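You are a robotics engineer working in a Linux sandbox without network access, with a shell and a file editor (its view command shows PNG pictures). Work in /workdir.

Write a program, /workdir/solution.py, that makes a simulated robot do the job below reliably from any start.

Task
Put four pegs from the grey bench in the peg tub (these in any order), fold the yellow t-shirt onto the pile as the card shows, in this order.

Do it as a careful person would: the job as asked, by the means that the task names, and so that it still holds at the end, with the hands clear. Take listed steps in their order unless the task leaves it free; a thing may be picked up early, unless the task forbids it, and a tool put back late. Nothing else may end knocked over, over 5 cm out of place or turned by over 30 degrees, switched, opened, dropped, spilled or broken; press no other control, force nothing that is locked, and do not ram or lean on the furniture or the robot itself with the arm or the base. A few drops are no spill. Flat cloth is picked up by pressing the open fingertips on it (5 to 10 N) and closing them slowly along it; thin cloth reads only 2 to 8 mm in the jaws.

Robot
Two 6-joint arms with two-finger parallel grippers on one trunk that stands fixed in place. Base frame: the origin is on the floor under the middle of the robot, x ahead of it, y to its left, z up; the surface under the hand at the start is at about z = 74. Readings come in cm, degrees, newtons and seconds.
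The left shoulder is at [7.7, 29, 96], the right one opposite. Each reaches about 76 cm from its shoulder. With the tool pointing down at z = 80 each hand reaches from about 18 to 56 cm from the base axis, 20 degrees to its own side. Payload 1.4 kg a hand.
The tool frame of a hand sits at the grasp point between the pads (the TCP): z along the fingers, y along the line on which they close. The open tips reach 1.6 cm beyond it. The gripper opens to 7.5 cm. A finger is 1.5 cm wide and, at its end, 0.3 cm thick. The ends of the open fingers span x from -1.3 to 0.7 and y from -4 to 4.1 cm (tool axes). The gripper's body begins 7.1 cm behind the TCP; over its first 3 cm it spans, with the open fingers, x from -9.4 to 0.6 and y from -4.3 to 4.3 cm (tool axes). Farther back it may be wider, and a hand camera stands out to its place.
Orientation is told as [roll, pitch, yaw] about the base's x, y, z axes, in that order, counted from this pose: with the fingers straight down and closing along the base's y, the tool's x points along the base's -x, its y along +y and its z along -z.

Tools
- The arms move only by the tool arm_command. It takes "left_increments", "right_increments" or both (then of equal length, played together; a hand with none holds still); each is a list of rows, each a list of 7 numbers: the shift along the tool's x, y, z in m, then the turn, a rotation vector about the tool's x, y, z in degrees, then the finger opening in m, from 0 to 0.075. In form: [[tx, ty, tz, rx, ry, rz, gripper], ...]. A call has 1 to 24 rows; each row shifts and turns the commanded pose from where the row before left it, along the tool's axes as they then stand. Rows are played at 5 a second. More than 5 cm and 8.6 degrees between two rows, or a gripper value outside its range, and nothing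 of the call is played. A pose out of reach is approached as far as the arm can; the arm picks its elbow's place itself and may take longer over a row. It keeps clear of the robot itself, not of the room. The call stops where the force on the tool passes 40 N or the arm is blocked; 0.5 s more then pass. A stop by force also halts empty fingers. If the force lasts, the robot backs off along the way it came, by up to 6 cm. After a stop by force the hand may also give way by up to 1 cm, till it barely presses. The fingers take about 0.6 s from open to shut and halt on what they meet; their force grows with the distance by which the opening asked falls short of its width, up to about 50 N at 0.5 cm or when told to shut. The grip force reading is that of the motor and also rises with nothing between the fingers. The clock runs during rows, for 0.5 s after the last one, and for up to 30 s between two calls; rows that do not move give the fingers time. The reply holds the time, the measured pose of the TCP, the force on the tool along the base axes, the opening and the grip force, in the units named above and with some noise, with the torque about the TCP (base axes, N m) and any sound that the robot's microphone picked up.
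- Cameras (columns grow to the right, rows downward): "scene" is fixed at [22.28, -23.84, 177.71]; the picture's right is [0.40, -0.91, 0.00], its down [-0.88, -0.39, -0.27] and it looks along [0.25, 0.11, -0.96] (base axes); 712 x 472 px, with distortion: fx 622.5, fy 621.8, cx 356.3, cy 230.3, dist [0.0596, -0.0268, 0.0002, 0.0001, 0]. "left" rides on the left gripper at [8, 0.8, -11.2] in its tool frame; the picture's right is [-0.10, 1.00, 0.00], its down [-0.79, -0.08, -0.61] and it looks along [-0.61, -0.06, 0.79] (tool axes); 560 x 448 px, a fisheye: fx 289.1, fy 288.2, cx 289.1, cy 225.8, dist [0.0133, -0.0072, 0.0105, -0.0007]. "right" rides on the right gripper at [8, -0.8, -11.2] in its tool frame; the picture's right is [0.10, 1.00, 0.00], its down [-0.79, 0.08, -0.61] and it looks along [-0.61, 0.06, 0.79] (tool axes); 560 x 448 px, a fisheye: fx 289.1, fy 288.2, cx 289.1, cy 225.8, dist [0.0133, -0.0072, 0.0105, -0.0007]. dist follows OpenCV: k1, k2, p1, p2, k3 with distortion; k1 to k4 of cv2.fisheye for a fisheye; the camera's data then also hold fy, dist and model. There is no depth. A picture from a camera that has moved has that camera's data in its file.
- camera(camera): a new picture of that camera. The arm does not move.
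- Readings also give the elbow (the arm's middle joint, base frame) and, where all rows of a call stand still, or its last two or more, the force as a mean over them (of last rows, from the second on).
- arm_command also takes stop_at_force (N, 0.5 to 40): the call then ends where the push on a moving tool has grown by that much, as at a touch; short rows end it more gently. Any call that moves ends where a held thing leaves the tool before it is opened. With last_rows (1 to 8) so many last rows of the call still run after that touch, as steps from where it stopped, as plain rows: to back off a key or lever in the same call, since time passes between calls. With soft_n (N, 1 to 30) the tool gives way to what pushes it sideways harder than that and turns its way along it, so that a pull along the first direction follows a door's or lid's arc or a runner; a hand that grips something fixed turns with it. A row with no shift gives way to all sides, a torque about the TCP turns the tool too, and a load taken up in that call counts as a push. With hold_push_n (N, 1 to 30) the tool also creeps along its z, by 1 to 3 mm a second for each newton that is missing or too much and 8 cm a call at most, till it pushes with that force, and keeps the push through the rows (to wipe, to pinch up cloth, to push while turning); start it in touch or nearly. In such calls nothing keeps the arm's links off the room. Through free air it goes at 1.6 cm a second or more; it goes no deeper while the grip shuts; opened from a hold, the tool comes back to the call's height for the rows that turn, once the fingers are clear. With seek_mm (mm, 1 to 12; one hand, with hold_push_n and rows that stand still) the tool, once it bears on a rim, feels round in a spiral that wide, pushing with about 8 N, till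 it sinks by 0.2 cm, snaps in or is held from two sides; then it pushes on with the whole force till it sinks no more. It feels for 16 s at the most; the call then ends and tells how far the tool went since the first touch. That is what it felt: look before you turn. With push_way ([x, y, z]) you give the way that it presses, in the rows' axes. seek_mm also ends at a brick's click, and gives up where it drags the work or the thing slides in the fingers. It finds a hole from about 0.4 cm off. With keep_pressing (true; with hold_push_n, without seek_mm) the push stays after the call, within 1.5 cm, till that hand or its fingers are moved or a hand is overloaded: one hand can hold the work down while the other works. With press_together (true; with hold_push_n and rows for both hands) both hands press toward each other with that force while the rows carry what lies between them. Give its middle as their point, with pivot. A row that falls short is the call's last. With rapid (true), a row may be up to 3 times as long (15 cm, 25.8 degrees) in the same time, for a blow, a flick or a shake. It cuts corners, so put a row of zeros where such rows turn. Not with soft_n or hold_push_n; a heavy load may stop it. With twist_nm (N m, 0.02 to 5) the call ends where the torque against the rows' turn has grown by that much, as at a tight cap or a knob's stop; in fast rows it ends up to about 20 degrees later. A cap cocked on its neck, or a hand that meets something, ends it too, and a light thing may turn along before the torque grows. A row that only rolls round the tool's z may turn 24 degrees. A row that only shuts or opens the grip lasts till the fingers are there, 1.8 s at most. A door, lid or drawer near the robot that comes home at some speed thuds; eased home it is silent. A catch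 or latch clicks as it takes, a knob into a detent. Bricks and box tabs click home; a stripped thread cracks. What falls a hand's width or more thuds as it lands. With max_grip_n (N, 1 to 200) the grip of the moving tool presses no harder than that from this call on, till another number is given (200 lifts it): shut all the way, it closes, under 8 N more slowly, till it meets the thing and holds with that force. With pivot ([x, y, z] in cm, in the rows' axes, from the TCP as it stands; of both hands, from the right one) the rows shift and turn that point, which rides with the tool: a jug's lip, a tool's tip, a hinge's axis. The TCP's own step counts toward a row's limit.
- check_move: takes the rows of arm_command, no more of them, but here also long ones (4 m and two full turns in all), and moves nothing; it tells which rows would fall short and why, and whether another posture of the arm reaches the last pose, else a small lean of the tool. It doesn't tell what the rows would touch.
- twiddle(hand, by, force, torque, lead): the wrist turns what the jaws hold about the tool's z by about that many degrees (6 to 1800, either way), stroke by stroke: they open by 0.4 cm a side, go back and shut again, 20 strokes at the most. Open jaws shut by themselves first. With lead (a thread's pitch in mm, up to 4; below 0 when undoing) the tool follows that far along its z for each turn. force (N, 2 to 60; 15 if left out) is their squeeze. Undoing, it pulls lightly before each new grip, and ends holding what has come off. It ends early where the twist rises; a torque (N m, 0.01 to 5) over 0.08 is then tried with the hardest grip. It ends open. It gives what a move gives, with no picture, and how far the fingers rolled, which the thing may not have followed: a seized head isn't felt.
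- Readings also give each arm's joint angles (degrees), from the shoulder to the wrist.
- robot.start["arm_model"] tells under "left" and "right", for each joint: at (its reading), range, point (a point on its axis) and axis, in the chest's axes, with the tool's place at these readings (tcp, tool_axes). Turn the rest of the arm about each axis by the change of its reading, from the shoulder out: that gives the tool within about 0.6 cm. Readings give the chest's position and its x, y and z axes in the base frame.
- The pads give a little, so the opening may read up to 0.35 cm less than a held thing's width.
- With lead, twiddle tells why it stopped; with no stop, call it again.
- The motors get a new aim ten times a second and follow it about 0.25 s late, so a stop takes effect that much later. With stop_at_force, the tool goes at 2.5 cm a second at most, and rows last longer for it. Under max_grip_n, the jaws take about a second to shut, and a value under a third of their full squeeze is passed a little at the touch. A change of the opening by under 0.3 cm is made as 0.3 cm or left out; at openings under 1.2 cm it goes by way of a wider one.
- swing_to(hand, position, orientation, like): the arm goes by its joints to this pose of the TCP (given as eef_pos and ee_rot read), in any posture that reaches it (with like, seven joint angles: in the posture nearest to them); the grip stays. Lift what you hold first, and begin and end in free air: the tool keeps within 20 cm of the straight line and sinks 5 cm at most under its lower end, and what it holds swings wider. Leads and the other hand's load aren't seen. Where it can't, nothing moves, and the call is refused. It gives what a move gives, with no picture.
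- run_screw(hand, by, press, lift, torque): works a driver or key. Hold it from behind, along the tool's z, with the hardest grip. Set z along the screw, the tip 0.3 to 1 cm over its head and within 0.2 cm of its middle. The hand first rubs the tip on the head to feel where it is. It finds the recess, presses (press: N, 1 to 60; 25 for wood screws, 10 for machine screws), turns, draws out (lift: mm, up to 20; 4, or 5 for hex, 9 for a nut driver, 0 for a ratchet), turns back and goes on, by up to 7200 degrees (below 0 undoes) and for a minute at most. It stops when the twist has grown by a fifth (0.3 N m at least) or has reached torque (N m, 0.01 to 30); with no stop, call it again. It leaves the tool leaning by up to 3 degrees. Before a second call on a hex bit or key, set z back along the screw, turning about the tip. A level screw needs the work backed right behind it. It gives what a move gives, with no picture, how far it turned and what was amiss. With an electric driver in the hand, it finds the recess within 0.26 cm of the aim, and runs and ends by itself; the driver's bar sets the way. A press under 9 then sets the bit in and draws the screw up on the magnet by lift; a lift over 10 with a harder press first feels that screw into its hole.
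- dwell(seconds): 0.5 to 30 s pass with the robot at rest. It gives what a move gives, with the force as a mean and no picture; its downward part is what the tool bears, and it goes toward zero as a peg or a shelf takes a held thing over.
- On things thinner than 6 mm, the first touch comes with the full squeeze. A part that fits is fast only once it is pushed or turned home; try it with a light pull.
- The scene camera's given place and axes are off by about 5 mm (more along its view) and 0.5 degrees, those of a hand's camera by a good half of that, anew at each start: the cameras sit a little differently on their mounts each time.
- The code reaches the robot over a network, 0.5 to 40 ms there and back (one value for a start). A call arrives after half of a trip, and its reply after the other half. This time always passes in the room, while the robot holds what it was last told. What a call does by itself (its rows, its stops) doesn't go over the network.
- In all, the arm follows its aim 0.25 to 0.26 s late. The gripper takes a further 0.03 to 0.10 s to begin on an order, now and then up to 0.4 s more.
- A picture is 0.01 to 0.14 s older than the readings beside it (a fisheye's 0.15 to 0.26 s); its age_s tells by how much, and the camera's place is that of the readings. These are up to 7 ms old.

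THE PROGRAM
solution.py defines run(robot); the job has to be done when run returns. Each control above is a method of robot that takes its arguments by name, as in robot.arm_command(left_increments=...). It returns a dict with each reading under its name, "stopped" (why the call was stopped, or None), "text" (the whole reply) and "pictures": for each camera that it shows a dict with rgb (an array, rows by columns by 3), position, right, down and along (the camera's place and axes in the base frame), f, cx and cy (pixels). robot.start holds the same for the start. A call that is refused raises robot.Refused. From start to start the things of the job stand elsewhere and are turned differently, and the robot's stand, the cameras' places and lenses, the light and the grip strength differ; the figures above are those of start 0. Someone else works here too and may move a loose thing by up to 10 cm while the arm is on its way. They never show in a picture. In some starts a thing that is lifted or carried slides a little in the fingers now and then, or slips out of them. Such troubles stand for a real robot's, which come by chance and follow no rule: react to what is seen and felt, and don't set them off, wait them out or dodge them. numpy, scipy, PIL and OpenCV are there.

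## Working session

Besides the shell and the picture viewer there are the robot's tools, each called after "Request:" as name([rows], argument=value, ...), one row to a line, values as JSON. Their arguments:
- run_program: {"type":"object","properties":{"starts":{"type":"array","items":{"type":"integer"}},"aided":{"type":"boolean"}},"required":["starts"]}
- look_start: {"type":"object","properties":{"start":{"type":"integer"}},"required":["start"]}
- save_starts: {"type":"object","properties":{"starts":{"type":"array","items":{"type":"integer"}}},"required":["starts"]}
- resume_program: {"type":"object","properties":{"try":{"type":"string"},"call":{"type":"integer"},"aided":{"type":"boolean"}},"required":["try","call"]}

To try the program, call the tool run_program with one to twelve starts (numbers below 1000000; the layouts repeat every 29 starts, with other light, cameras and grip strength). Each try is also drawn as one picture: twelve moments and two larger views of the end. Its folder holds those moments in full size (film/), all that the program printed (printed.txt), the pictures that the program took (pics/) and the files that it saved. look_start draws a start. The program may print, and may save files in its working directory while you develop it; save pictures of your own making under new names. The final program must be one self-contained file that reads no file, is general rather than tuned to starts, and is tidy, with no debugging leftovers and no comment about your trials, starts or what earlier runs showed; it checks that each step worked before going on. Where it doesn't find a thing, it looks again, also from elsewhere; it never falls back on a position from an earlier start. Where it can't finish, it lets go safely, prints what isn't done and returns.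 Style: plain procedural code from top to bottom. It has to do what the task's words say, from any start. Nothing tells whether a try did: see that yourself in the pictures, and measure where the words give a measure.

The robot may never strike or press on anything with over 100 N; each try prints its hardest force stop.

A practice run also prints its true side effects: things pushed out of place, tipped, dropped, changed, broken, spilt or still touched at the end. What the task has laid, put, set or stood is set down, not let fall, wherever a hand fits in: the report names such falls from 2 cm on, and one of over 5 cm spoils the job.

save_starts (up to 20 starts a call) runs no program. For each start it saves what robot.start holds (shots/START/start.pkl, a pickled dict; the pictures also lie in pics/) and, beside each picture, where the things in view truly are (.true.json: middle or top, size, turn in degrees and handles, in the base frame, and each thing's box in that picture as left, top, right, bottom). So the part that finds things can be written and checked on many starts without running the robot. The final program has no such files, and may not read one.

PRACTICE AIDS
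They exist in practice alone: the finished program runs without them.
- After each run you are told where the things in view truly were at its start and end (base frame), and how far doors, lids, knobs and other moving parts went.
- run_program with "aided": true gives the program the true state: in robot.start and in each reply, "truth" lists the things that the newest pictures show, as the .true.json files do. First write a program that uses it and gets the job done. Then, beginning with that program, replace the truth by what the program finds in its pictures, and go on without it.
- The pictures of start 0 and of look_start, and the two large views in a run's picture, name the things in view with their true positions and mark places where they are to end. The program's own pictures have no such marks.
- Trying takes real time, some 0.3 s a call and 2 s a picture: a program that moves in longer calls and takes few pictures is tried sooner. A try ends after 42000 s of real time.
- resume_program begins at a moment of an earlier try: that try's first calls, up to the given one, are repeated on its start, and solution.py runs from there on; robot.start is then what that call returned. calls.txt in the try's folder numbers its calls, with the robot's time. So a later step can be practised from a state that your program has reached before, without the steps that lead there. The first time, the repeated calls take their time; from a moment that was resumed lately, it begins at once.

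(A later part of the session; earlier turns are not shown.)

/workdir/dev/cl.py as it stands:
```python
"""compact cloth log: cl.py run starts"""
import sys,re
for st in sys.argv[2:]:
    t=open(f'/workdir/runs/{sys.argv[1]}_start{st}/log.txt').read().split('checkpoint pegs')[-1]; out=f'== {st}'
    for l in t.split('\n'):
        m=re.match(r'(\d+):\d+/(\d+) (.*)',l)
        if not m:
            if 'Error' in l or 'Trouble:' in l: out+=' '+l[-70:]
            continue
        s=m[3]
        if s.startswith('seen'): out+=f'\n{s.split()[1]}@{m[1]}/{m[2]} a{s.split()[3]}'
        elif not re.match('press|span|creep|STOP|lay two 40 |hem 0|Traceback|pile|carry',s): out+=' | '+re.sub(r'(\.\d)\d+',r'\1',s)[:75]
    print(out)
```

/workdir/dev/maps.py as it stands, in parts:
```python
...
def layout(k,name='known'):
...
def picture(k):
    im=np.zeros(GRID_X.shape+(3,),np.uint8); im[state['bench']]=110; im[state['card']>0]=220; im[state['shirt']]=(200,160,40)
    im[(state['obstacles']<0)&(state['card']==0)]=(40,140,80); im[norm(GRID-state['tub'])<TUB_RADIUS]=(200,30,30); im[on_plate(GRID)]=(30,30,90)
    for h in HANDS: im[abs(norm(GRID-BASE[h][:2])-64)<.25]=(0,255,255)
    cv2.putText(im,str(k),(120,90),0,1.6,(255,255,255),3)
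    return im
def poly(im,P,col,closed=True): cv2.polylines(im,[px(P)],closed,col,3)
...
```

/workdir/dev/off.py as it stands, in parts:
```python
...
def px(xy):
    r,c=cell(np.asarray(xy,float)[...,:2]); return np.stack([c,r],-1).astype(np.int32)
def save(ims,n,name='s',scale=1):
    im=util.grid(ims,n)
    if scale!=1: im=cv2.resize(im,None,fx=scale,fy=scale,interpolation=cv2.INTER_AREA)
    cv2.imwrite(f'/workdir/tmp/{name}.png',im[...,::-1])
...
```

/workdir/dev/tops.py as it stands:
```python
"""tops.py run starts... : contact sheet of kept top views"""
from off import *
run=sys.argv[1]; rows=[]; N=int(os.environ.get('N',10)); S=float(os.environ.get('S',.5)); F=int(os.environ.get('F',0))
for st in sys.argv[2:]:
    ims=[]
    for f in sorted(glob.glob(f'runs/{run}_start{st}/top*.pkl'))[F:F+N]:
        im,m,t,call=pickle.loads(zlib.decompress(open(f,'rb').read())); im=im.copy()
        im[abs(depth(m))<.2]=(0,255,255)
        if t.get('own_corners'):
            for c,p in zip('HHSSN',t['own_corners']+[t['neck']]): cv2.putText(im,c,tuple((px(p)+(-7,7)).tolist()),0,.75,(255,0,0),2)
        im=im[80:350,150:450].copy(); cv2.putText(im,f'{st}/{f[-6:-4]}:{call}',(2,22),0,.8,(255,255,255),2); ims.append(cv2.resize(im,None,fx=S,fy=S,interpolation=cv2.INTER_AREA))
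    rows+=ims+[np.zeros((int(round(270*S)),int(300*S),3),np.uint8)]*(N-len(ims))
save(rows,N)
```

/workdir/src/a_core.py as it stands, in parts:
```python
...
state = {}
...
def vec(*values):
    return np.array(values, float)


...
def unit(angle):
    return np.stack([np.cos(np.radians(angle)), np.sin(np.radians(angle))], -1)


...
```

View /workdir/tmp/s.png

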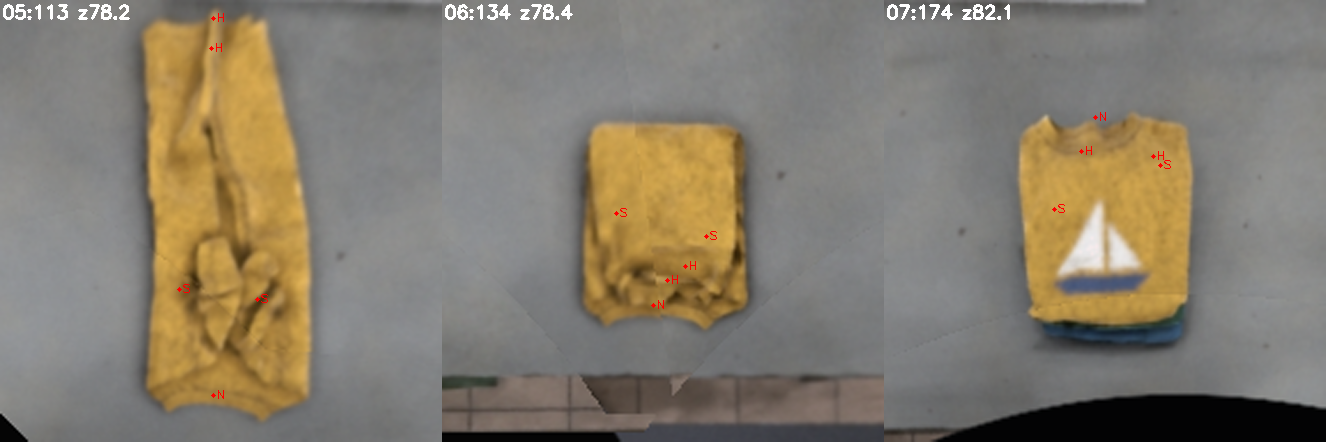

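```bash
cd /workdir; N=13 S=.5 python3 dev/tops.py 030 116 117 118 121 124 127 128 129 130 133 136 144; python3 dev/cl.py 030 128 129 130 133 136 144 | grep -v "edges\|stack\|packet" | sed 's/| shifts [^|]*//g; s/| lay two [^|]*//g' | cut -c1-200
```

```text
== 128
1@218/415 a298 | strip right [47.2,17.2] -90.0 -0.6 | shut 0.3
2@238/838 a364 | strip right [47.2,17.2] -90.0 -0.6 | shut 0.7 | strip right [47.2,17.2] -90.0 -0.6 | shut 0.2
3@270/1263 a504 | strip right [47.2,17.2] -90.0 -0.6 | shut 0.5
4@293/1539 a504 | pair [[48.5,19.1],[48.3,-26.5]] False | shut 0.6 0.5 | taut 46.0 False 
5@331/2016 a736 | pair [[29.5,19.1],[56.7,-7.7]] False | shut 0.5 0.3 | taut 41.5 False 
6@371/2379 a801 | hem 1.2 | face up False 188.4 True | shut 0.2 0.3 | taut 29.0 True
7@412/2681 a1205 | flat [[2.0,14.0]] 0 | hem 2.0 | face up False 177.9 True | shut 0.4 0.3 | taut 26.4 True
8@454/3048 a1180 | flat [[32.0,16.3]] 0 | hem 2.0 | face up False 181.4 True | shut 0.3 0.2 | taut 26.4 True
9@496/3365 a1180 | flat [[2.0,-14.0],[24.0,-14.0],[2.0,14.0],[4.0,14.0],[24.0,14.0],[32.0,16.3 | hem 1.3 | face up False 186.0 True | strip right [51.8,-32.8] 90.0 -0.6 | shut 0.2
10@519/3512 a518 | pair [[45.0,9.3],[53.2,-32.1]] False | shut 0.5 0.4 | taut 41.0 False 
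11@557/3839 a709 | pair [[30.0,19.7],[54.4,-12.5]] False | shut 0.6 0.0 | shut 0.6 0.4 | taut 41.6 False 
12@599/4398 a845 | hem 2.2 | face up False 191.1 True | shut 0.3 0.2 | taut 29.0 True
13@641/4791 a1180 | flat [[2.0,-14.0],[4.0,-14.0],[6.0,-14.0],[8.0,-14.0],[10.0,-14.0],[12.0,-1 | hem 2.2 | face up False 179.2 True | shut 0.2 0.2 | taut 23.5 True
14@682/5078 a1080 | flat [[2.0,-14.0],[4.0,-14.0],[6.0,-14.0],[8.0,-14.0],[10.0,-14.0],[12.0,-1 | pair [[69.2,11.7],[27.6,3.2]] False | shut 0.5 0.3 | taut 36.1 False 
15@719/5383 a888 | pair [[56.8,-15.2],[27.4,-20.2]] False | shut 0.3 0.4 | trouble the hands cannot take the cloth that way
16@753/5593 a893 | strip right [47.2,17.2] -90.0 -0.6 | shut 0.6 | strip left [41.8,30.8] -90.0 -0.5 | shut 0.2
17@789/5852 a492 | strip right [47.2,17.2] -90.0 -0.6 | shut 0.6
18@811/6036 a537 | strip right [47.2,17.2] -90.0 -0.6 | shut 0.2
19@838/6188 a531 | pair [[47.0,18.3],[51.2,-23.1]] False | shut 0.2 0.6 | taut 48.5 False 
20@874/6459 a807 | pair [[55.7,7.9],[29.0,-28.2]] False | shut 0.3 0.5 | taut 42.2 False 
21@913/6759 a759 | hem 2.7 | face up False 178.6 True | shut 0.2 0.4 | taut 29.9 False 
22@950/6952 a1038 | hem 2.5 | face up False -1.9 True | shut 0.7 0.8 | taut 26.1 True
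23@989/7201 a1163 | flat [[2.0,-14.0],[6.0,-14.0],[8.0,-14.0],[10.0,-14.0],[12.0,-14.0],[14.0,- | hem 1.3 | face up True 184.1 False | strip right [48.5,16.2] -90.0 -0.6 | shut 0.4
24@1013/7303 a404 | strip right [47.2,17.2] -90.0 -0.6 | shut 0.3
25@1039/7424 a521 | strip right [47.2,17.2] -90.0 -0.6 | shut 0.2     if time.time() - T0 > LIMIT: raise TimeoutError TimeoutError
== 129
1@210/401 a304 | strip right [37.5,-27.0] 90.0 -0.5 | shut 0.2
2@226/693 a387 | strip right [37.5,-27.0] 90.0 -0.5 | shut 0.3
3@251/916 a580 | pair [[46.2,17.1],[39.7,-28.4]] False | shut 0.4 0.4 | taut 47.9 False 
4@286/1365 a821 | pair [[52.3,14.2],[25.7,-18.6]] False | shut 0.4 0.6 | taut 44.3 False 
5@323/1983 a868 | hem 1.7 | face up False 178.4 True | shut 0.3 0.3 | taut 29.7 True
6@364/2345 a1303 | flat [] 0 | checkpoint flat | flap right 1 2.5 15.6 8.0 10.6 0 15.7 | shut 0.3
== 130
1@215/416 a301 | strip right [44.5,24.2] -90.0 -0.6 | shut 0.3
2@238/816 a436 | strip right [44.5,24.2] -90.0 -0.6 | shut 0.5
3@261/1167 a480 | pair [[44.3,26.8],[45.0,-14.9]] False | shut 0.3 0.3 | taut 45.8 False 
4@298/1538 a1005 | hem 1.1 | face up False 2.5 True | shut 0.3 0.5 | taut 28.0 True
5@337/1989 a1146 | flat [[32.0,-14.0],[34.0,-14.0],[34.0,-12.0],[34.0,12.0],[32.0,14.0],[34.0, | hem 1.7 | face up True 179.1 False | strip right [43.0,24.0] -90.0 -0.6 | shut 0.4
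6@360/2170 a466 | pair [[46.7,24.7],[38.5,-16.9]] False | shut 0.3 0.7 | taut 40.0 False 
7@393/2603 a749 | hem 1.2 | face up False 239.6 True | shut 0.2 0.4 | taut 28.6 True
8@432/2955 a1260 | flat [[32.0,-16.3]] 0 | hem 2.0 | face up False 182.0 True | shut 0.3 0.3 | taut 26.4 True
9@472/3317 a1265 | flat [] 0 | checkpoint flat | flap right 1 2.5 15.0 8.0 10.0 0 17.3 | shut 0.3
== 133
1@215/421 a307 | strip right [47.2,18.0] -90.0 -0.6 | shut 0.2
2@233/767 a345 | strip right [47.2,18.0] -90.0 -0.6 | shut 0.6 | strip right [47.2,18.0] -90.0 -0.6 | shut 0.4
3@266/1371 a457 | pair [[45.8,18.7],[53.5,-22.0]] False | shut 0.5 0.4 | taut 40.1 False 
4@301/2007 a858 | pair [[29.2,25.5],[59.6,-3.7]] False | shut 0.5 0.0 | shut 0.5 0.4 | taut 39.8 False 
5@338/2595 a828 | hem 1.7 | face up False 177.0 True | shut 0.3 0.5 | taut 26.8 True
6@380/2971 a1286 | flat [] 0 | hem 2.7 | face up True 179.0 False | strip right [46.8,18.0] -90.0 -0.6 | shut 0.2
7@404/3133 a433 | pair [[49.5,19.1],[47.8,-23.9]] False | shut 0.5 0.3 | taut 44.4 False 
8@437/3421 a665 | pair [[49.9,11.7],[26.6,-17.5]] False | shut 0.2 0.6 | taut 41.4 False 
9@475/3764 a885 | hem 2.2 | face up False 169.6 True | shut 0.3 0.3 | taut 27.6 True
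10@516/4107 a1255 | flat [] 0 | checkpoint flat | flap right 1 2.5 14.9 8.0 10.0 0 18.8 | shut 0.4
== 136
1@213/412 a293 | strip right [45.0,22.5] -90.0 -0.4 | shut 0.3
2@240/722 a535 | pair [[47.2,26.0],[52.7,-14.6]] False | shut 0.8 0.2 | taut 41.4 False 
3@275/1187 a744 | pair [[68.8,23.2],[45.9,2.2]] False | shut 0.2 0.2 | taut 33.4 False 
4@311/1489 a1209 | hem 1.7 | face up True 77.9 True | shut 0.3 0.2 | taut 29.2 True
5@342/1897 a1150 | flat [[2.0,-14.0],[4.0,-14.0],[6.0,-14.0],[32.0,-14.0],[34.0,-14.0],[34.0,- | face up False 173.4 True | shut 0.2 0.2 | taut 30.2 False 
6@380/2203 a1220 | face up True -0.5 True | shut 0.6 0.4 | taut 25.4 True
7@417/2610 a1059 | flat [[2.0,-14.0],[4.0,-14.0],[6.0,-14.0],[32.0,-14.0],[34.0,-14.0],[34.0,- | hem 1.2 | face up False 177.2 True | shut 0.4 0.4 | taut 25.5 True
8@456/2965 a1009 | flat [[2.0,-14.0],[32.0,-14.0],[34.0,-14.0],[32.0,-12.0],[34.0,-12.0],[32.0 | hem 1.7 | face up False 178.3 True | shut 0.2 0.4 | taut 25.1 True
9@495/3271 a1094 | flat [[2.0,-14.0],[4.0,-14.0],[34.0,-14.0],[34.0,-12.0],[34.0,-10.0],[34.0, | hem 1.8 | face up False 183.1 True | strip right [44.2,-25.5] 90.0 -0.4 | shut 0.3
10@518/3416 a644 | pair [[52.0,16.1],[47.6,-24.5]] False | shut 0.3 0.3 | taut 45.8 False 
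11@555/3746 a860 | pair [[72.7,18.8],[46.3,-6.0]] False | shut 0.3 0.3 | taut 38.1 False 
12@591/3948 a904 | pair [[46.4,16.7],[68.0,-19.4]] False | shut 0.3 0.3 | taut 51.9 False 
13@630/4339 a751 | pair [[71.5,22.7],[47.6,-13.9]] False | shut 0.4 0.3 | taut 45.0 False 
14@666/4747 a945 | hem 2.5 | face up False -11.5 True | shut 0.3 0.3 | taut 29.0 True
15@695/4990 a1186 | flat [[34.0,14.0],[39.0,-6.0]] 0 | hem 2.5 | face up True 178.1 False | strip right [44.8,22.8] -90.0 -0.4 | shut 0.2
16@718/5229 a565 | pair [[45.8,23.7],[39.3,-22.4]] False | shut 0.2 0.4 | taut 48.0 False 
17@755/5523 a742 | hem 1.2 | face up False -49.3 True | shut 0.2 0.0 | shut 0.2 0.0 | shut 0.2 0.2 | taut 26.4 True
18@802/5945 a337 | flat [[20.0,-14.0],[22.0,-14.0],[24.0,-14.0],[26.0,-14.0],[28.0,-14.0],[30. | strip right [45.0,22.5] -90.0 -0.4 | shut 0.6
19@827/6181 a451 | pair [[42.8,26.2],[44.3,-16.4]] False | shut 0.6 0.3 | taut 49.1 False 
20@864/6431 a827 | pair [[70.5,27.6],[46.7,-3.2]] False | shut 0.3 0.3 | taut 41.5 False 
21@901/6636 a1043 | hem 1.7 | face up False 1.0 True | shut 0.3 0.3 | taut 29.9 False 
22@939/6791 a1251 | hem 2.2 | face up False -3.5 True | shut 0.3 0.4 | taut 29.5 True
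23@979/6974 a1137 | flat [[34.0,-14.0],[34.0,10.0],[34.0,12.0],[32.0,14.0],[34.0,14.0],[32.0,16 | hem 2.7 | face up True 180.1 False | strip right [44.8,22.8] -90.0 -0.4 | shut 0.3
24@1003/7103 a491 | pair [[43.0,23.1],[39.3,-20.4]] False | shut 0.4 0.6 | taut 47.2 False 
25@1040/7310 a700 | pair [[52.3,3.9],[67.8,-26.4]] False | shut 0.4 0.5 | taut 41.2 False 
== 144
1@261/455 a303 | strip left [57.5,-12.5] 110.0 0.3 | shut 0.1 | shut 0.5
2@291/983 a403 | strip left [57.5,-12.5] 110.0 0.3 | shut 0.6
3@319/1442 a551 | pair [[43.0,25.7],[60.0,-15.5]] False | shut 0.4 0.4 | taut 47.5 False | trouble a move fell short
4@362/2016 a715 | strip left [57.5,-12.5] 110.0 0.3 | shut 0.5
5@390/2288 a518 | pair [[56.0,29.4],[59.0,-12.4]] False | shut 0.6 0.6 | taut 47.2 False 
6@428/2707 a900 | pair [[45.6,19.7],[72.7,-16.6]] False | shut 0.3 0.2 | taut 48.0 False | trouble a move fell short
7@469/2960 a1023 | hem 1.2 | face up False -5.7 False | strip right [45.0,22.5] -65.0 5.0 | shut 0.4
8@494/3192 a525 | pair [[46.5,21.3],[69.2,-14.1]] False | shut 0.6 0.3 | taut 45.2 False | trouble a move fell short
9@533/3555 a659 | strip left [57.5,-12.5] 110.0 0.3 | shut 0.4
10@554/3744 a683 | pair [[59.2,32.4],[59.0,-14.2]] False | shut 0.2 0.3 | taut 54.8 False | trouble a move fell short
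11@589/4143 a954 | strip right [45.0,22.5] -65.0 5.0 | shut 0.1 | trouble the cloth slipped
12@622/4367 a605 | strip right [45.0,22.5] -65.0 5.0 | shut 0.0 | shut 0.0 | shut 0.0 | trouble the cloth could not be pinched
13@662/4585 a599 | strip right [45.0,22.5] -65.0 5.0 | shut 0.0 | shut 0.2
14@691/4764 a506 | pair [[45.3,21.6],[57.5,-21.5]] False | shut 0.4 0.0 | shut 0.4 0.0 | shut 0.4 0.0 | trouble the cloth could not be pinched
15@734/5222 a512 | strip left [57.5,-12.5] 110.0 0.3 | shut 0.4
16@754/5411 a552 | pair [[48.8,24.4],[59.5,-15.2]] False | shut 0.6 0.3 | taut 53.8 False 
17@790/5686 a622 | pair [[69.8,35.4],[54.0,0.6]] False | shut 0.4 0.0 | shut 0.3 0.0 | shut 0.3 0.0 | trouble the cloth could not be pinched
18@826/5951 a627 | face up False 179.4 False | strip left [57.5,-12.5] 110.0 0.3 | shut 0.3
19@851/6183 a606 | pair [[50.3,26.9],[57.5,-15.3]] False | shut 0.4 0.1 | taut 52.3 False 
20@893/6418 a945 | hem 1.1 | face up False 4.0 True | shut 0.3 0.2 | taut 35.8 False 
21@932/6607 a1144 | hem 1.5 | face up False 171.1 True | shut 0.3 0.0 | shut 0.3 0.0 | shut 0.3 0.0 | trouble the cloth could not be pinched
22@975/6760 a1167 | hem 1.5 | face up False 178.1 True | shut 0.3 0.0 | shut 0.3 0.0 | shut 0.3 0.2 | trouble the cloth slipped | trouble letting go stopped in row 9 (right hand): the force on the too
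23@1021/7062 a548 | pair [[54.5,27.9],[56.8,-15.6]] False | shut 0.3 0.4 | taut 45.2 False | trouble a move fell short
24@1063/7262 a737 | strip right [45.0,22.5] -65.0 5.0 | shut 0.2
25@1088/7345 a615 | pair [[47.5,22.4],[73.6,-11.0]] False | shut 0.3 0.3 | taut 43.6 False | trouble a move fell short <run_path>.Trouble: a move fell short     if time.time() - T0 > LIMIT: raise Time
```

View /workdir/tmp/s.png

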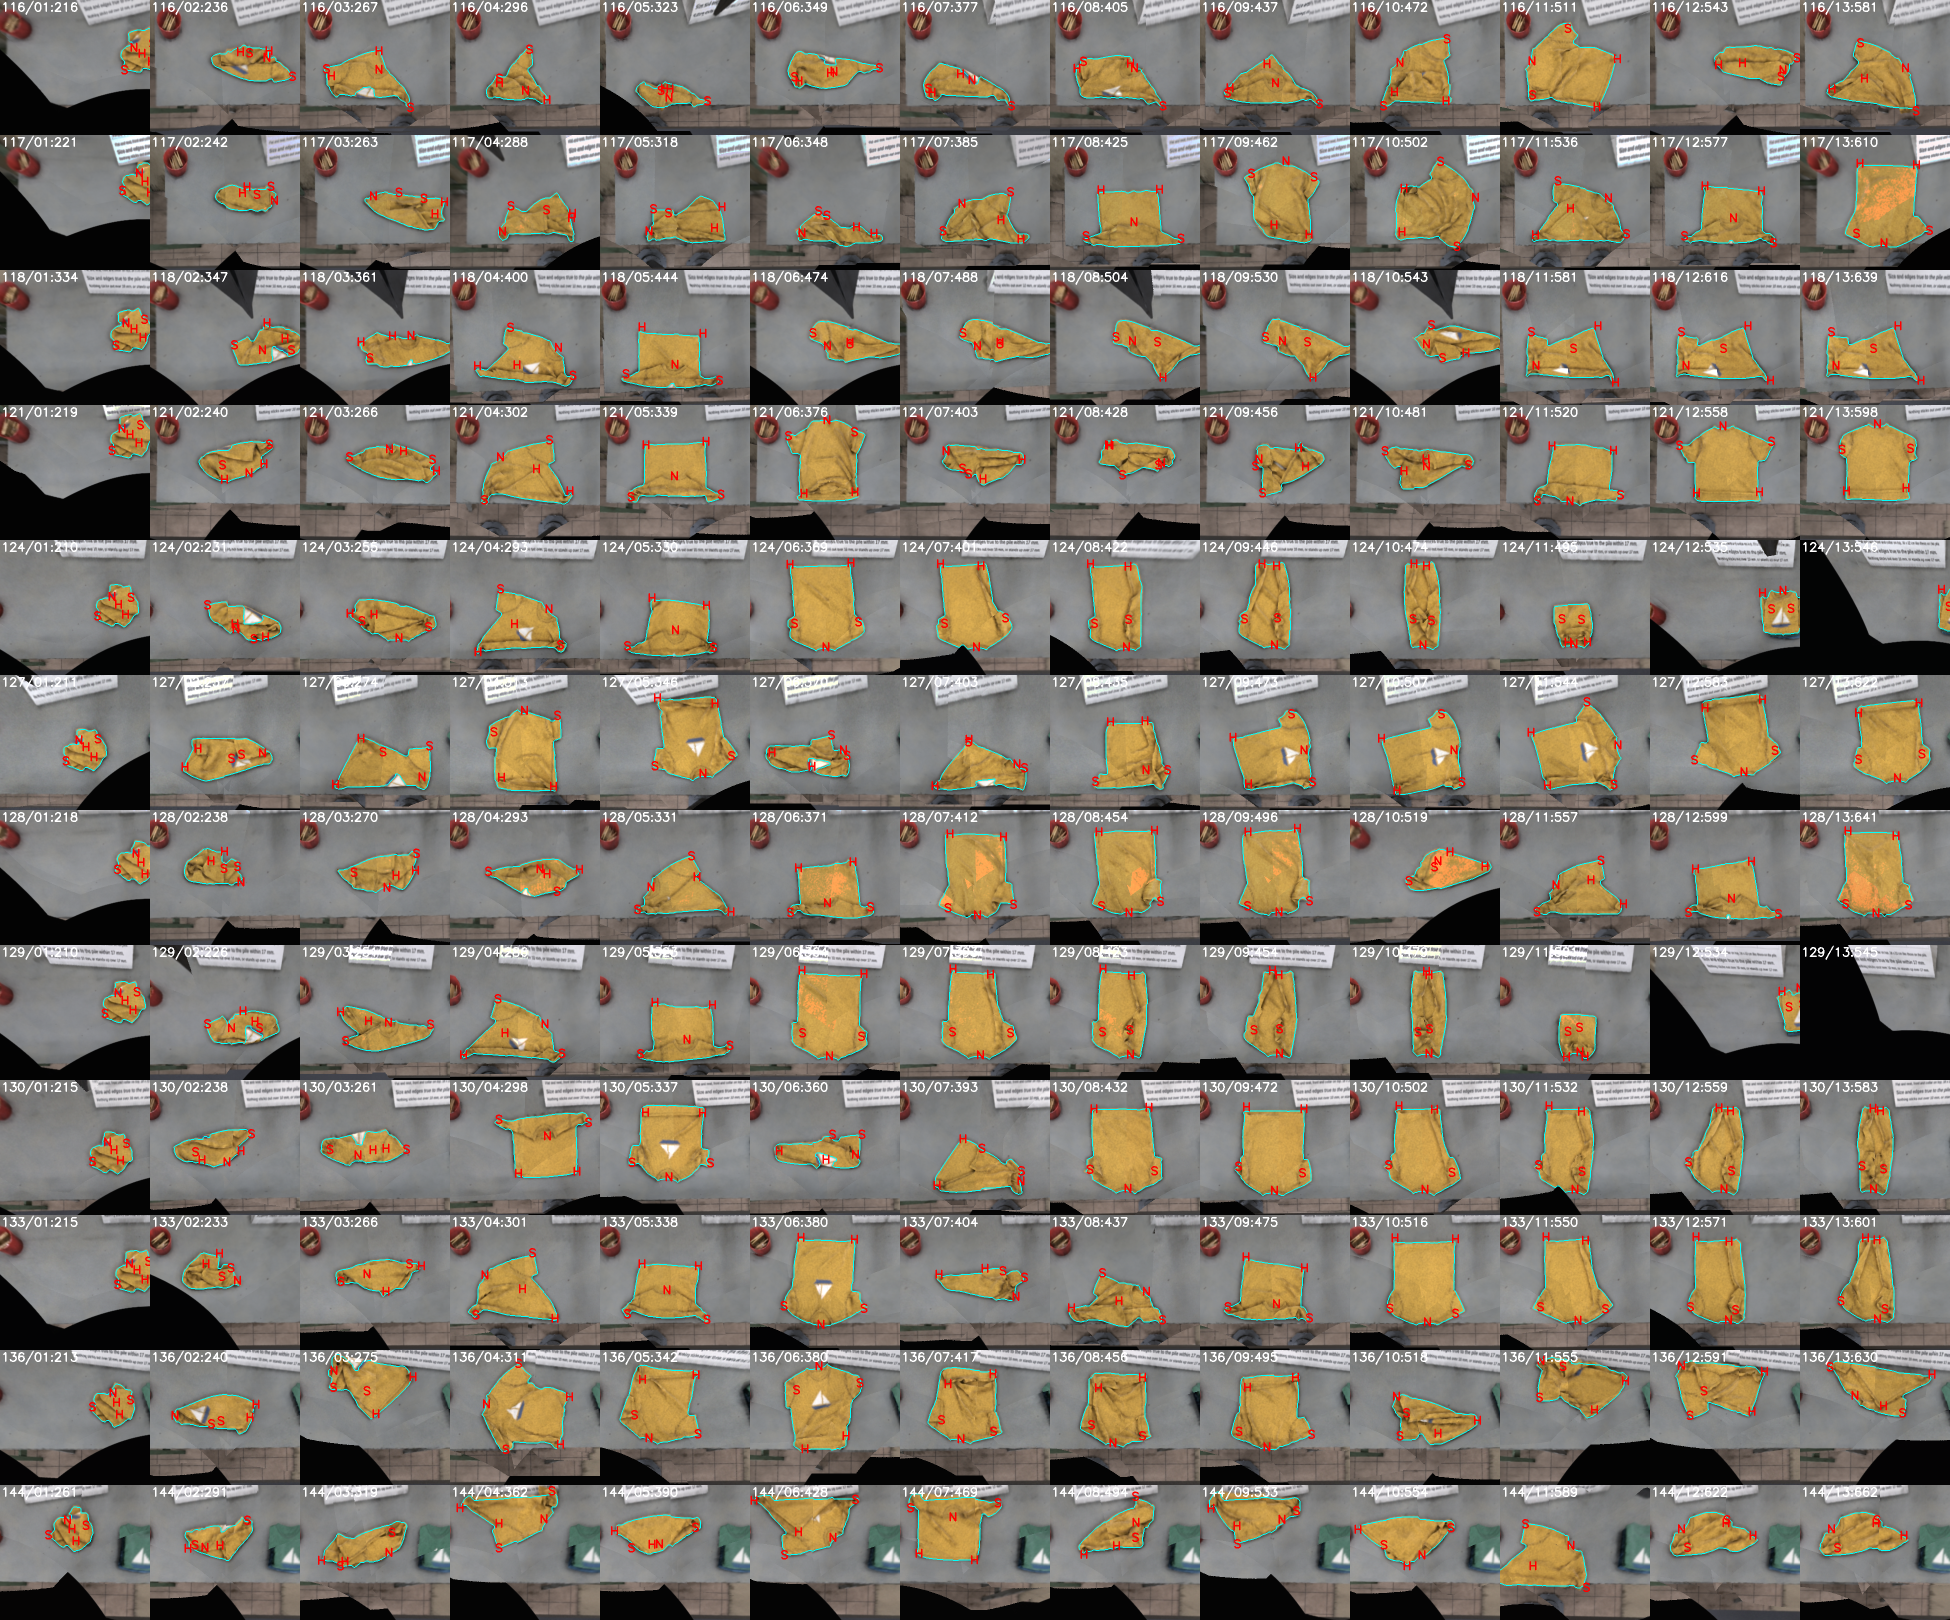

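```bash
cd /workdir; F=13 N=12 S=.55 python3 dev/tops.py 030 116 118 127 128 136 144; python3 - <<'E'
import pickle,zlib
im,m,t,c=pickle.loads(zlib.decompress(open('/workdir/runs/030_start124/top06.pkl','rb').read())); print(t)
E
```

```text
{'name': 'yellow t-shirt', 'centre': [45.9, 0.9, 74.5], 'corners': [[68.5, -12.5, 75.3], [67.8, 18.0, 75.1], [32.1, 18.0, 75.6], [33.8, -18.2, 75.1]], 'top_z': 78.1, 'own_corners': [[67.8, 18.0, 75.1], [68.4, -12.4, 74.2], [38.9, -16.5, 74.1], [38.2, 15.4, 74.1]], 'lies_open': 0.88, 'neck': [26.4, 0.1, 74.2]}
```

View /workdir/tmp/s.png

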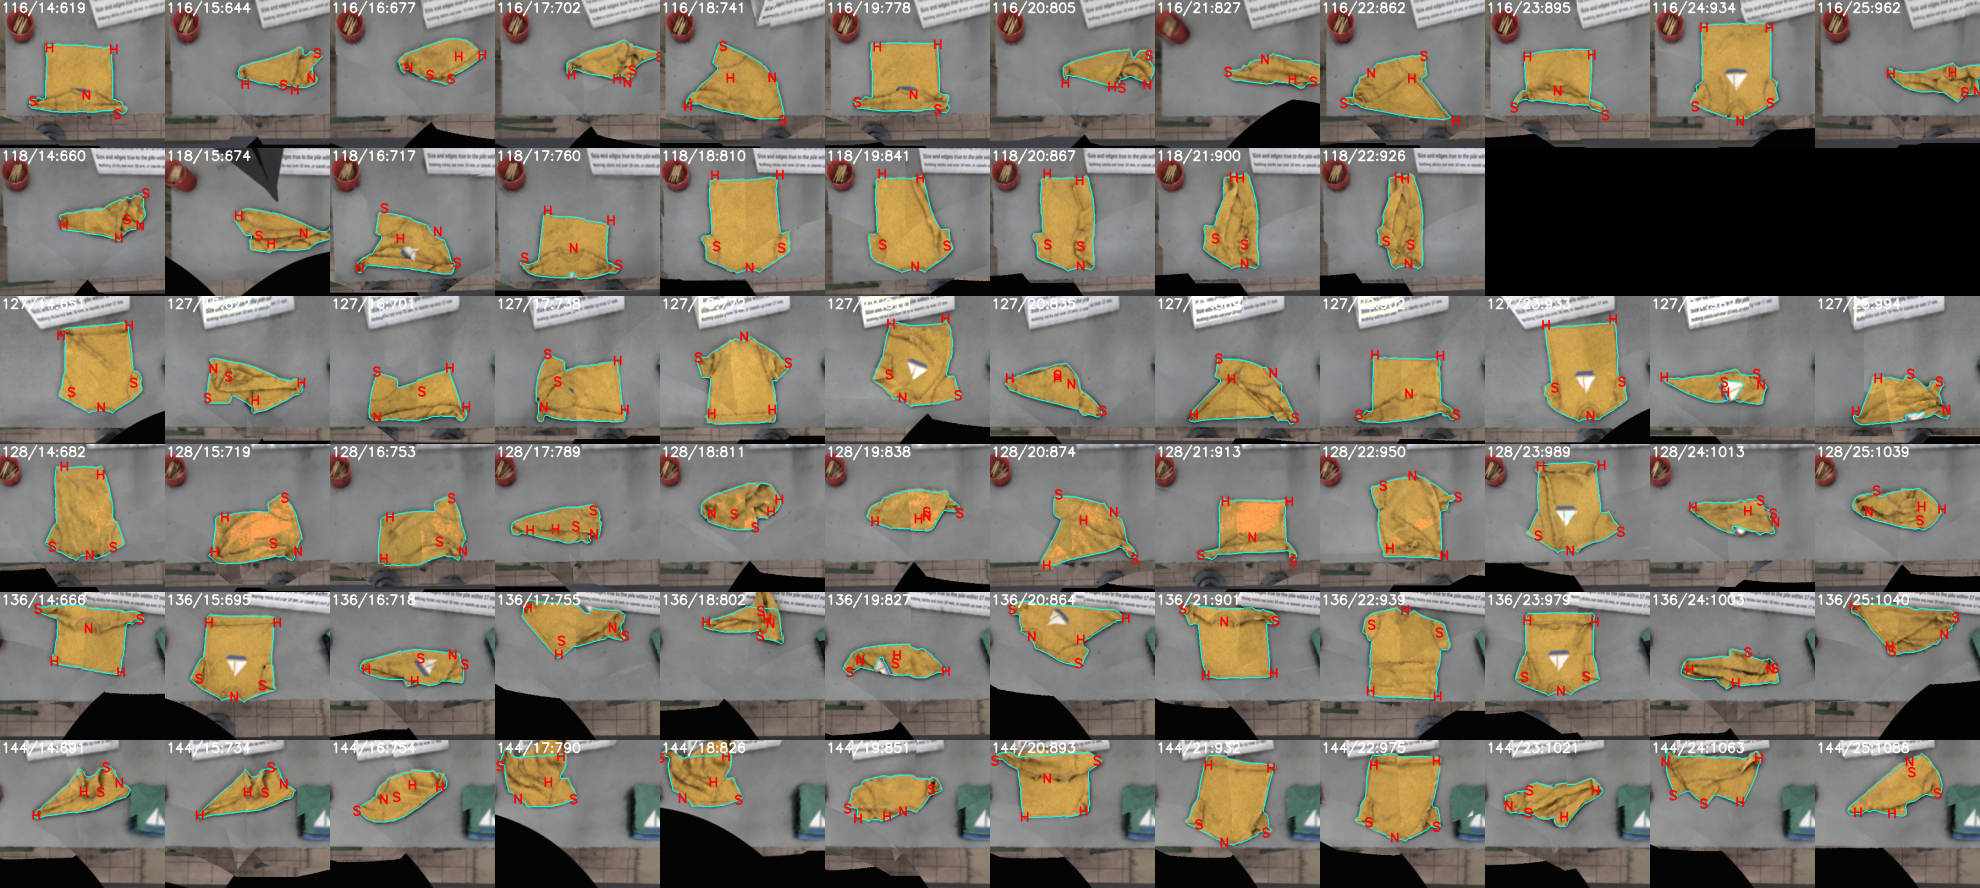

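```bash
cd /workdir; sed -i "s/'HHSSN'/'ABbaN'/" dev/tops.py dev/pick.py; cat dev/pick.py; python3 dev/pick.py 030 127:5,6,7,8,19,20,21,22,23,24 116:14,15,19,20,25 133:6,7,8 130:5,6,7 136:15,16,24 118:13,14,15 128:23,24,25; python3 dev/cl.py 030 127 | tail -12 | sed 's/| shifts [^|]*//g; s/| lay two [^|]*//g' | cut -c1-200
```

```text
"""pick.py run st:n st:n ... : chosen top views"""
from off import *
run=sys.argv[1]; ims=[]; H=int(os.environ.get('H',112)); Z=float(os.environ.get('Z',1.4))
for a in sys.argv[2:]:
    st,ns=a.split(':')
    for n in map(int,ns.split(',')):
        im,m,t,call=pickle.loads(zlib.decompress(open(f'runs/{run}_start{st}/top{n:02d}.pkl','rb').read())); r,c=np.argwhere(m).mean(0).astype(int)
        im=np.pad(im,((H,H),(H,H),(0,0)))[r:r+2*H,c:c+2*H]; im=cv2.resize(im,None,fx=Z,fy=Z,interpolation=cv2.INTER_CUBIC)
        if t.get('own_corners'):
            for ch,p in zip('ABbaN',t['own_corners']+[t['neck']]):
                q=((px(p)-(c-H,r-H))*Z).astype(int); cv2.circle(im,tuple(q.tolist()),2,(255,0,0),-1); cv2.putText(im,ch,tuple((q+3).tolist()),0,.4,(255,0,0),1)
        cv2.putText(im,f"{st}/{n}",(2,18),0,.6,(255,255,255),2); ims.append(im)
C=int(os.environ.get('C',5)); ims+=[ims[0]*0]*(-len(ims)%C); save(ims,C)
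15@672/5038 a651 | pair [[51.4,16.5],[36.8,-24.4]] False | shut 0.3 0.3 | taut 41.0 False 
16@701/5355 a751 | pair [[24.5,19.0],[46.3,-16.2]] False | shut 0.4 0.3 | taut 39.0 False 
17@738/5628 a978 | hem 2.7 | face up False 97.1 True | shut 0.2 0.3 | taut 31.9 False 
18@772/5836 a1161 | hem 1.6 | face up False -0.4 True | shut 0.3 0.2 | taut 28.9 True
19@810/6077 a1118 | flat [[2.0,-14.0],[4.0,-14.0],[30.0,-14.0],[32.0,-14.0],[34.0,-14.0],[32.0, | face up True 252.9 False | strip right [39.8,27.5] -90.0 -0.6 | shut 0.4
20@835/6186 a518 | pair [[40.8,30.1],[25.8,-12.5]] False | shut 0.3 0.6 | taut 46.1 False 
21@869/6494 a866 | pair [[50.9,9.0],[22.4,-25.2]] False | shut 0.3 0.5 | taut 42.2 False 
22@902/6707 a900 | hem 2.5 | face up False 177.2 True | shut 0.3 0.5 | taut 28.6 True
23@933/6910 a1327 | flat [] 0 | hem 2.7 | face up True 184.7 False | strip right [39.8,27.5] -90.0 -0.6 | shut 0.0 | shut 0.4
24@962/7065 a389 | pair [[41.7,30.6],[39.0,-15.0]] False | shut 0.4 0.5 | taut 40.4 False 
25@994/7282 a638 | face up False 175.9 True | shut 0.2 0.4 | taut 32.7 False 
26@1031/7477 a1164 | face up True 269.1 True | shut 0.5 0.2 | trouble the hands cannot take the cloth that way <run_path>.Trouble: the hands cannot take the cloth that way     if time.time() - T0 > LI
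```

View /workdir/tmp/s.png

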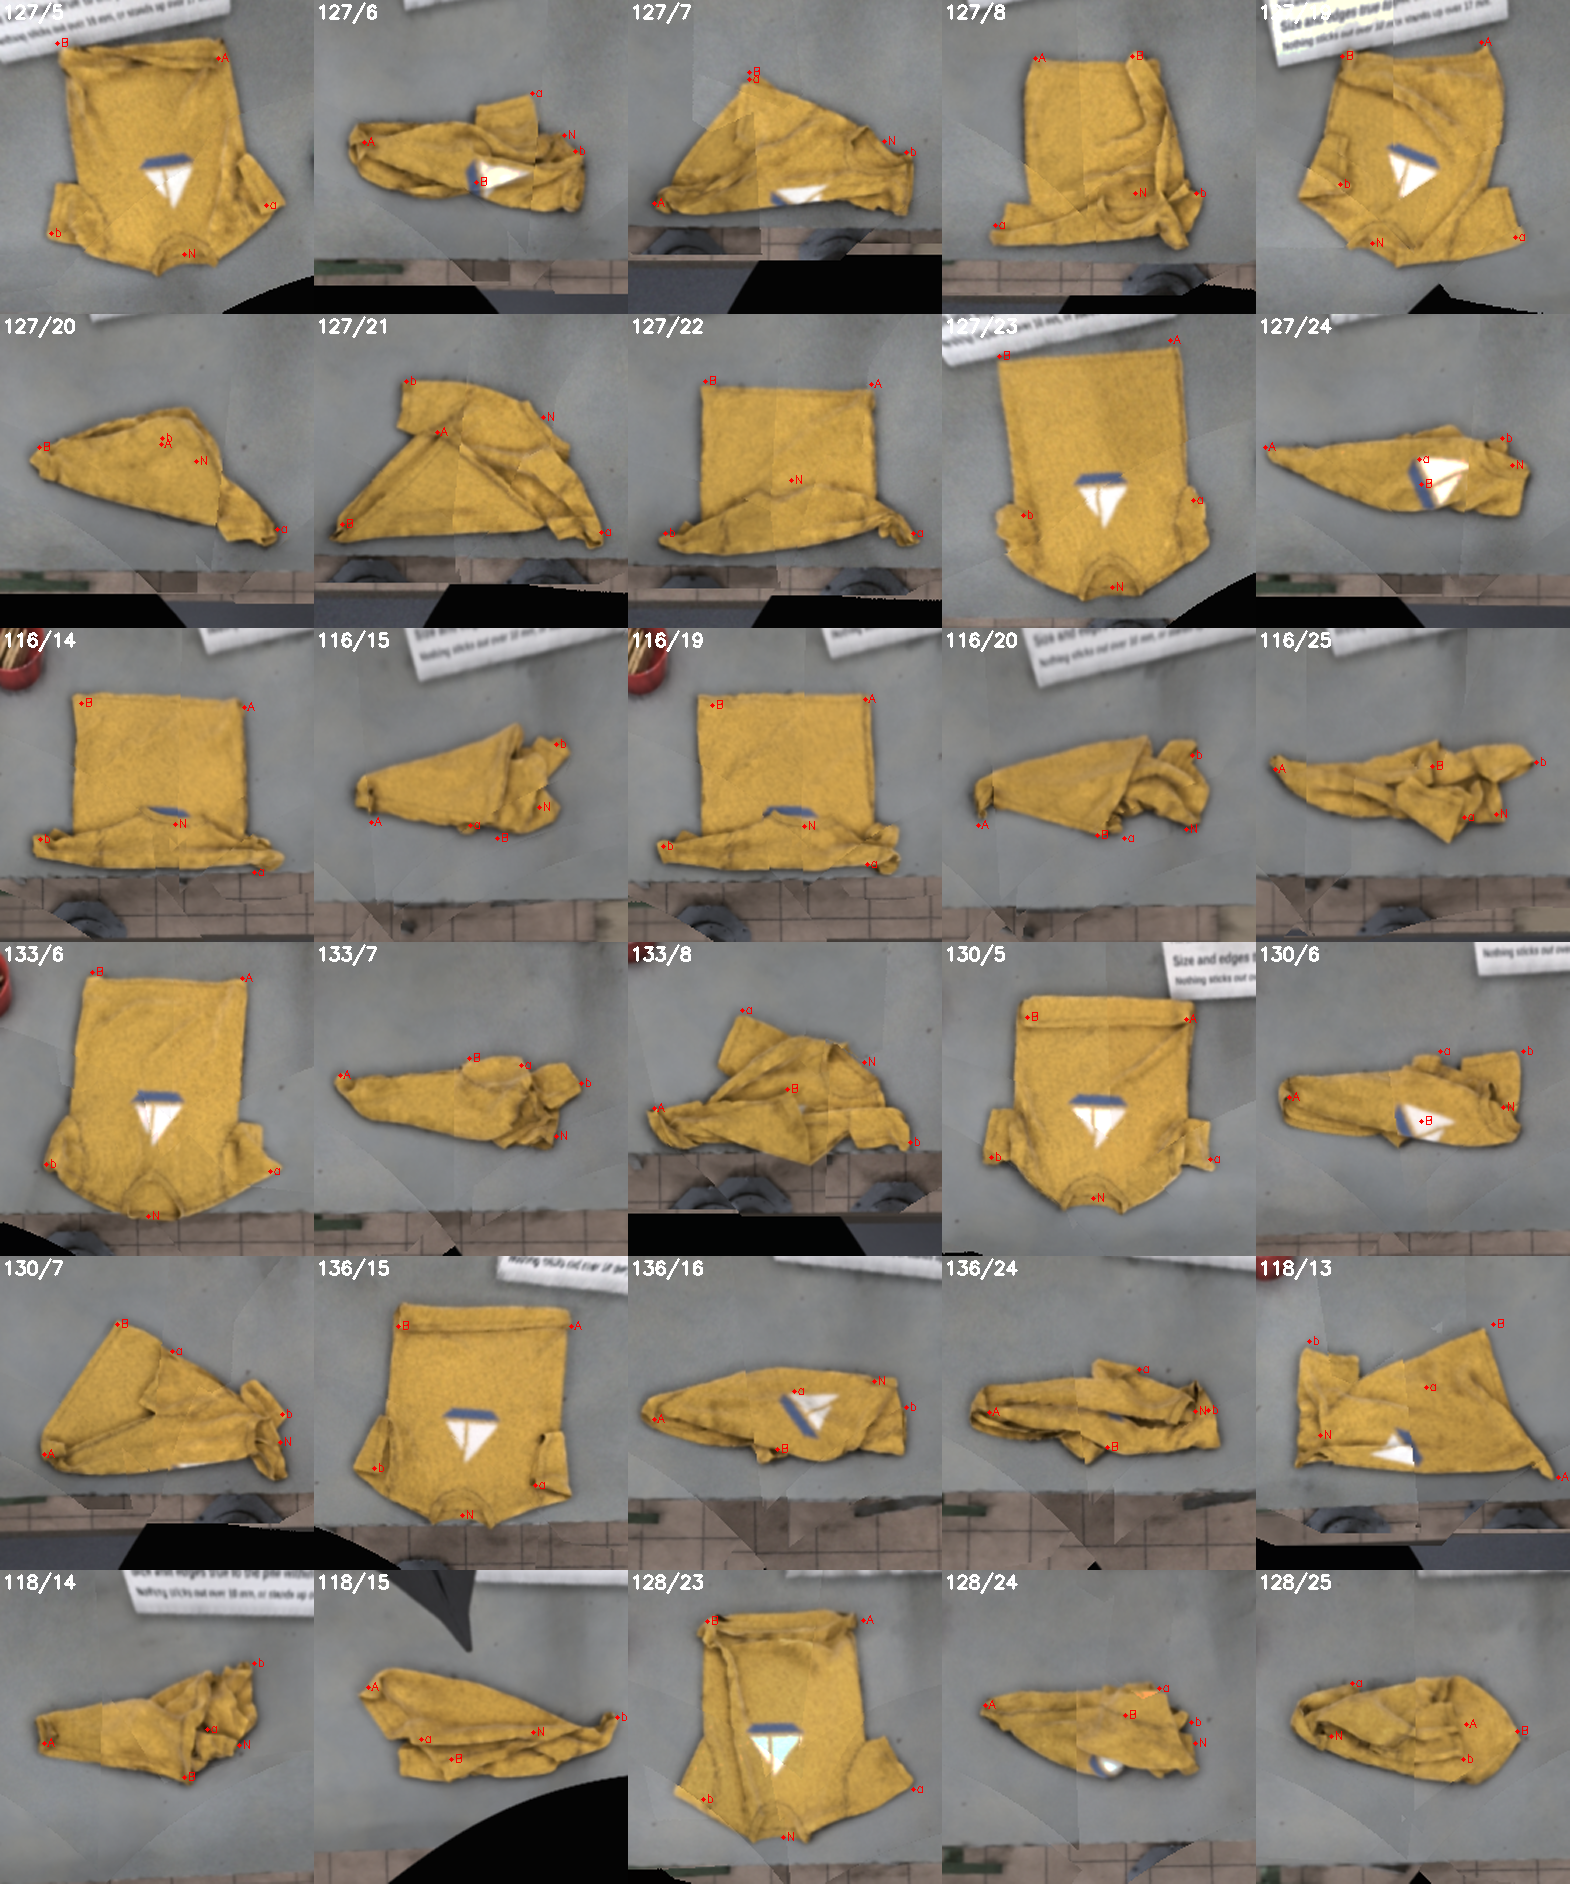

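```bash
cd /workdir; cat dev/r4.py; python3 - <<'E'
import sys; sys.path.insert(0,'dev')
from maps import *
ims=[]
for k in (4,16,27,7,10,20,28,3):
    layout(k); im=picture(k)
    for x in range(20,100,10):
        for y in range(-90,70,10): cv2.circle(im,tuple(px(vec(x,y)).tolist()),2,(255,255,255),-1)
    P=state['pile']; poly(im,np.array([P[:2],P[:2]+11*unit(P[2])]),(255,0,255))
    ims.append(im[30:480,60:]); print(k,np.round(P,1),np.round(state['tub'],1))
save(ims,3,scale=.9)
E
```

```text
from maps import *
import off
QUIET[0]=1
def slide(goals,costs):
    room = np.minimum(state["free_of_tub"], -depth(state["shirt"]))[cell(np.linspace(state["tub"], goals, 12, axis=1))]
    clear = room.min(1) > min(room[0, 0], TUB_RADIUS + 1) - 1
    options = [(costs[k] + 0.1 * far, hand, goals[k]) for k in np.flatnonzero(clear) for hand in HANDS for far in [max(norm(place - BASE[hand][:2]) for place in (goals[k], state["tub"]))] if far < 71]
    for _, hand, goal in sorted(options, key=lambda option: option[0])[:40]:
        if plan_slide(hand, goal) is not None: state['tub']=goal; map_things(); return
    raise Trouble('no way')
off.slide_tub=slide
def prep(k):
    layout(k); state['pile_home']=state['pile'].copy()
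    state['spread']=hem,collar=plan_spread(); clear_tub_from(work_area(hem,collar)); state['heap']=0; map_things(); return hem,collar
if __name__=='__main__':
  np.set_printoptions(precision=1,suppress=True,linewidth=200)
  for k in map(int,sys.argv[1:]):
    hem,collar=prep(k)
    m,tr=plan_hem_lay(); P=hold_points(m,tr,26)
    print(k,hem,collar,state['tub'])
    for h in HANDS:
        for mg in (0.3,-.7):
            J=postures(h,P[h],0*P[h][:,0]+wrap(tr,180),mg); print(h,mg,P[h][-1],norm(P[h][-1,:2]-BASE[h][:2]).round(),np.isnan(J[:,0])*1)
    draw=np.clip(max(24.5-(hem+38.4*unit(collar))[0], LENGTH-4-brink_from(hem,collar)),0,9)
    fold=hem+(20-draw)*unit(collar); state['shirt']=covered(placed(rect(22,19)+(11,0),fold,collar)); print('fold',fold)
    for a in (-20,0,20,40):
        print(a); 
        for x in range(62,30,-4): print(x,''.join('#' if plan_turn(fold,collar,BENCH,np.r_[x,y,a,21,17.3]) else '.' for y in range(-4,-42,-4)))
4 [  7.5 -67.9 -46.6  21.6  17.9] [ 61.3 -27.4]
16 [  3.4 -68.  -42.   21.   17.6] [ 63.1 -22.9]
27 [  3.2 -69.9 -39.9  21.3  17.9] [ 63.9 -32.1]
7 [ 32.9 -40.8   0.   21.   17.7] [44.5 29. ]
10 [ 51.3 -55.6 -14.5  20.9  17.6] [38.7 17.6]
20 [ 52.6 -44.6  18.7  20.7  17.3] [55.7  3.6]
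28 [ 47.  -29.9  -4.1  21.3  17.9] [55.2 42.9]
3 [ 46.  -50.  -22.5  21.   17.6] [59.4 29.1]
```

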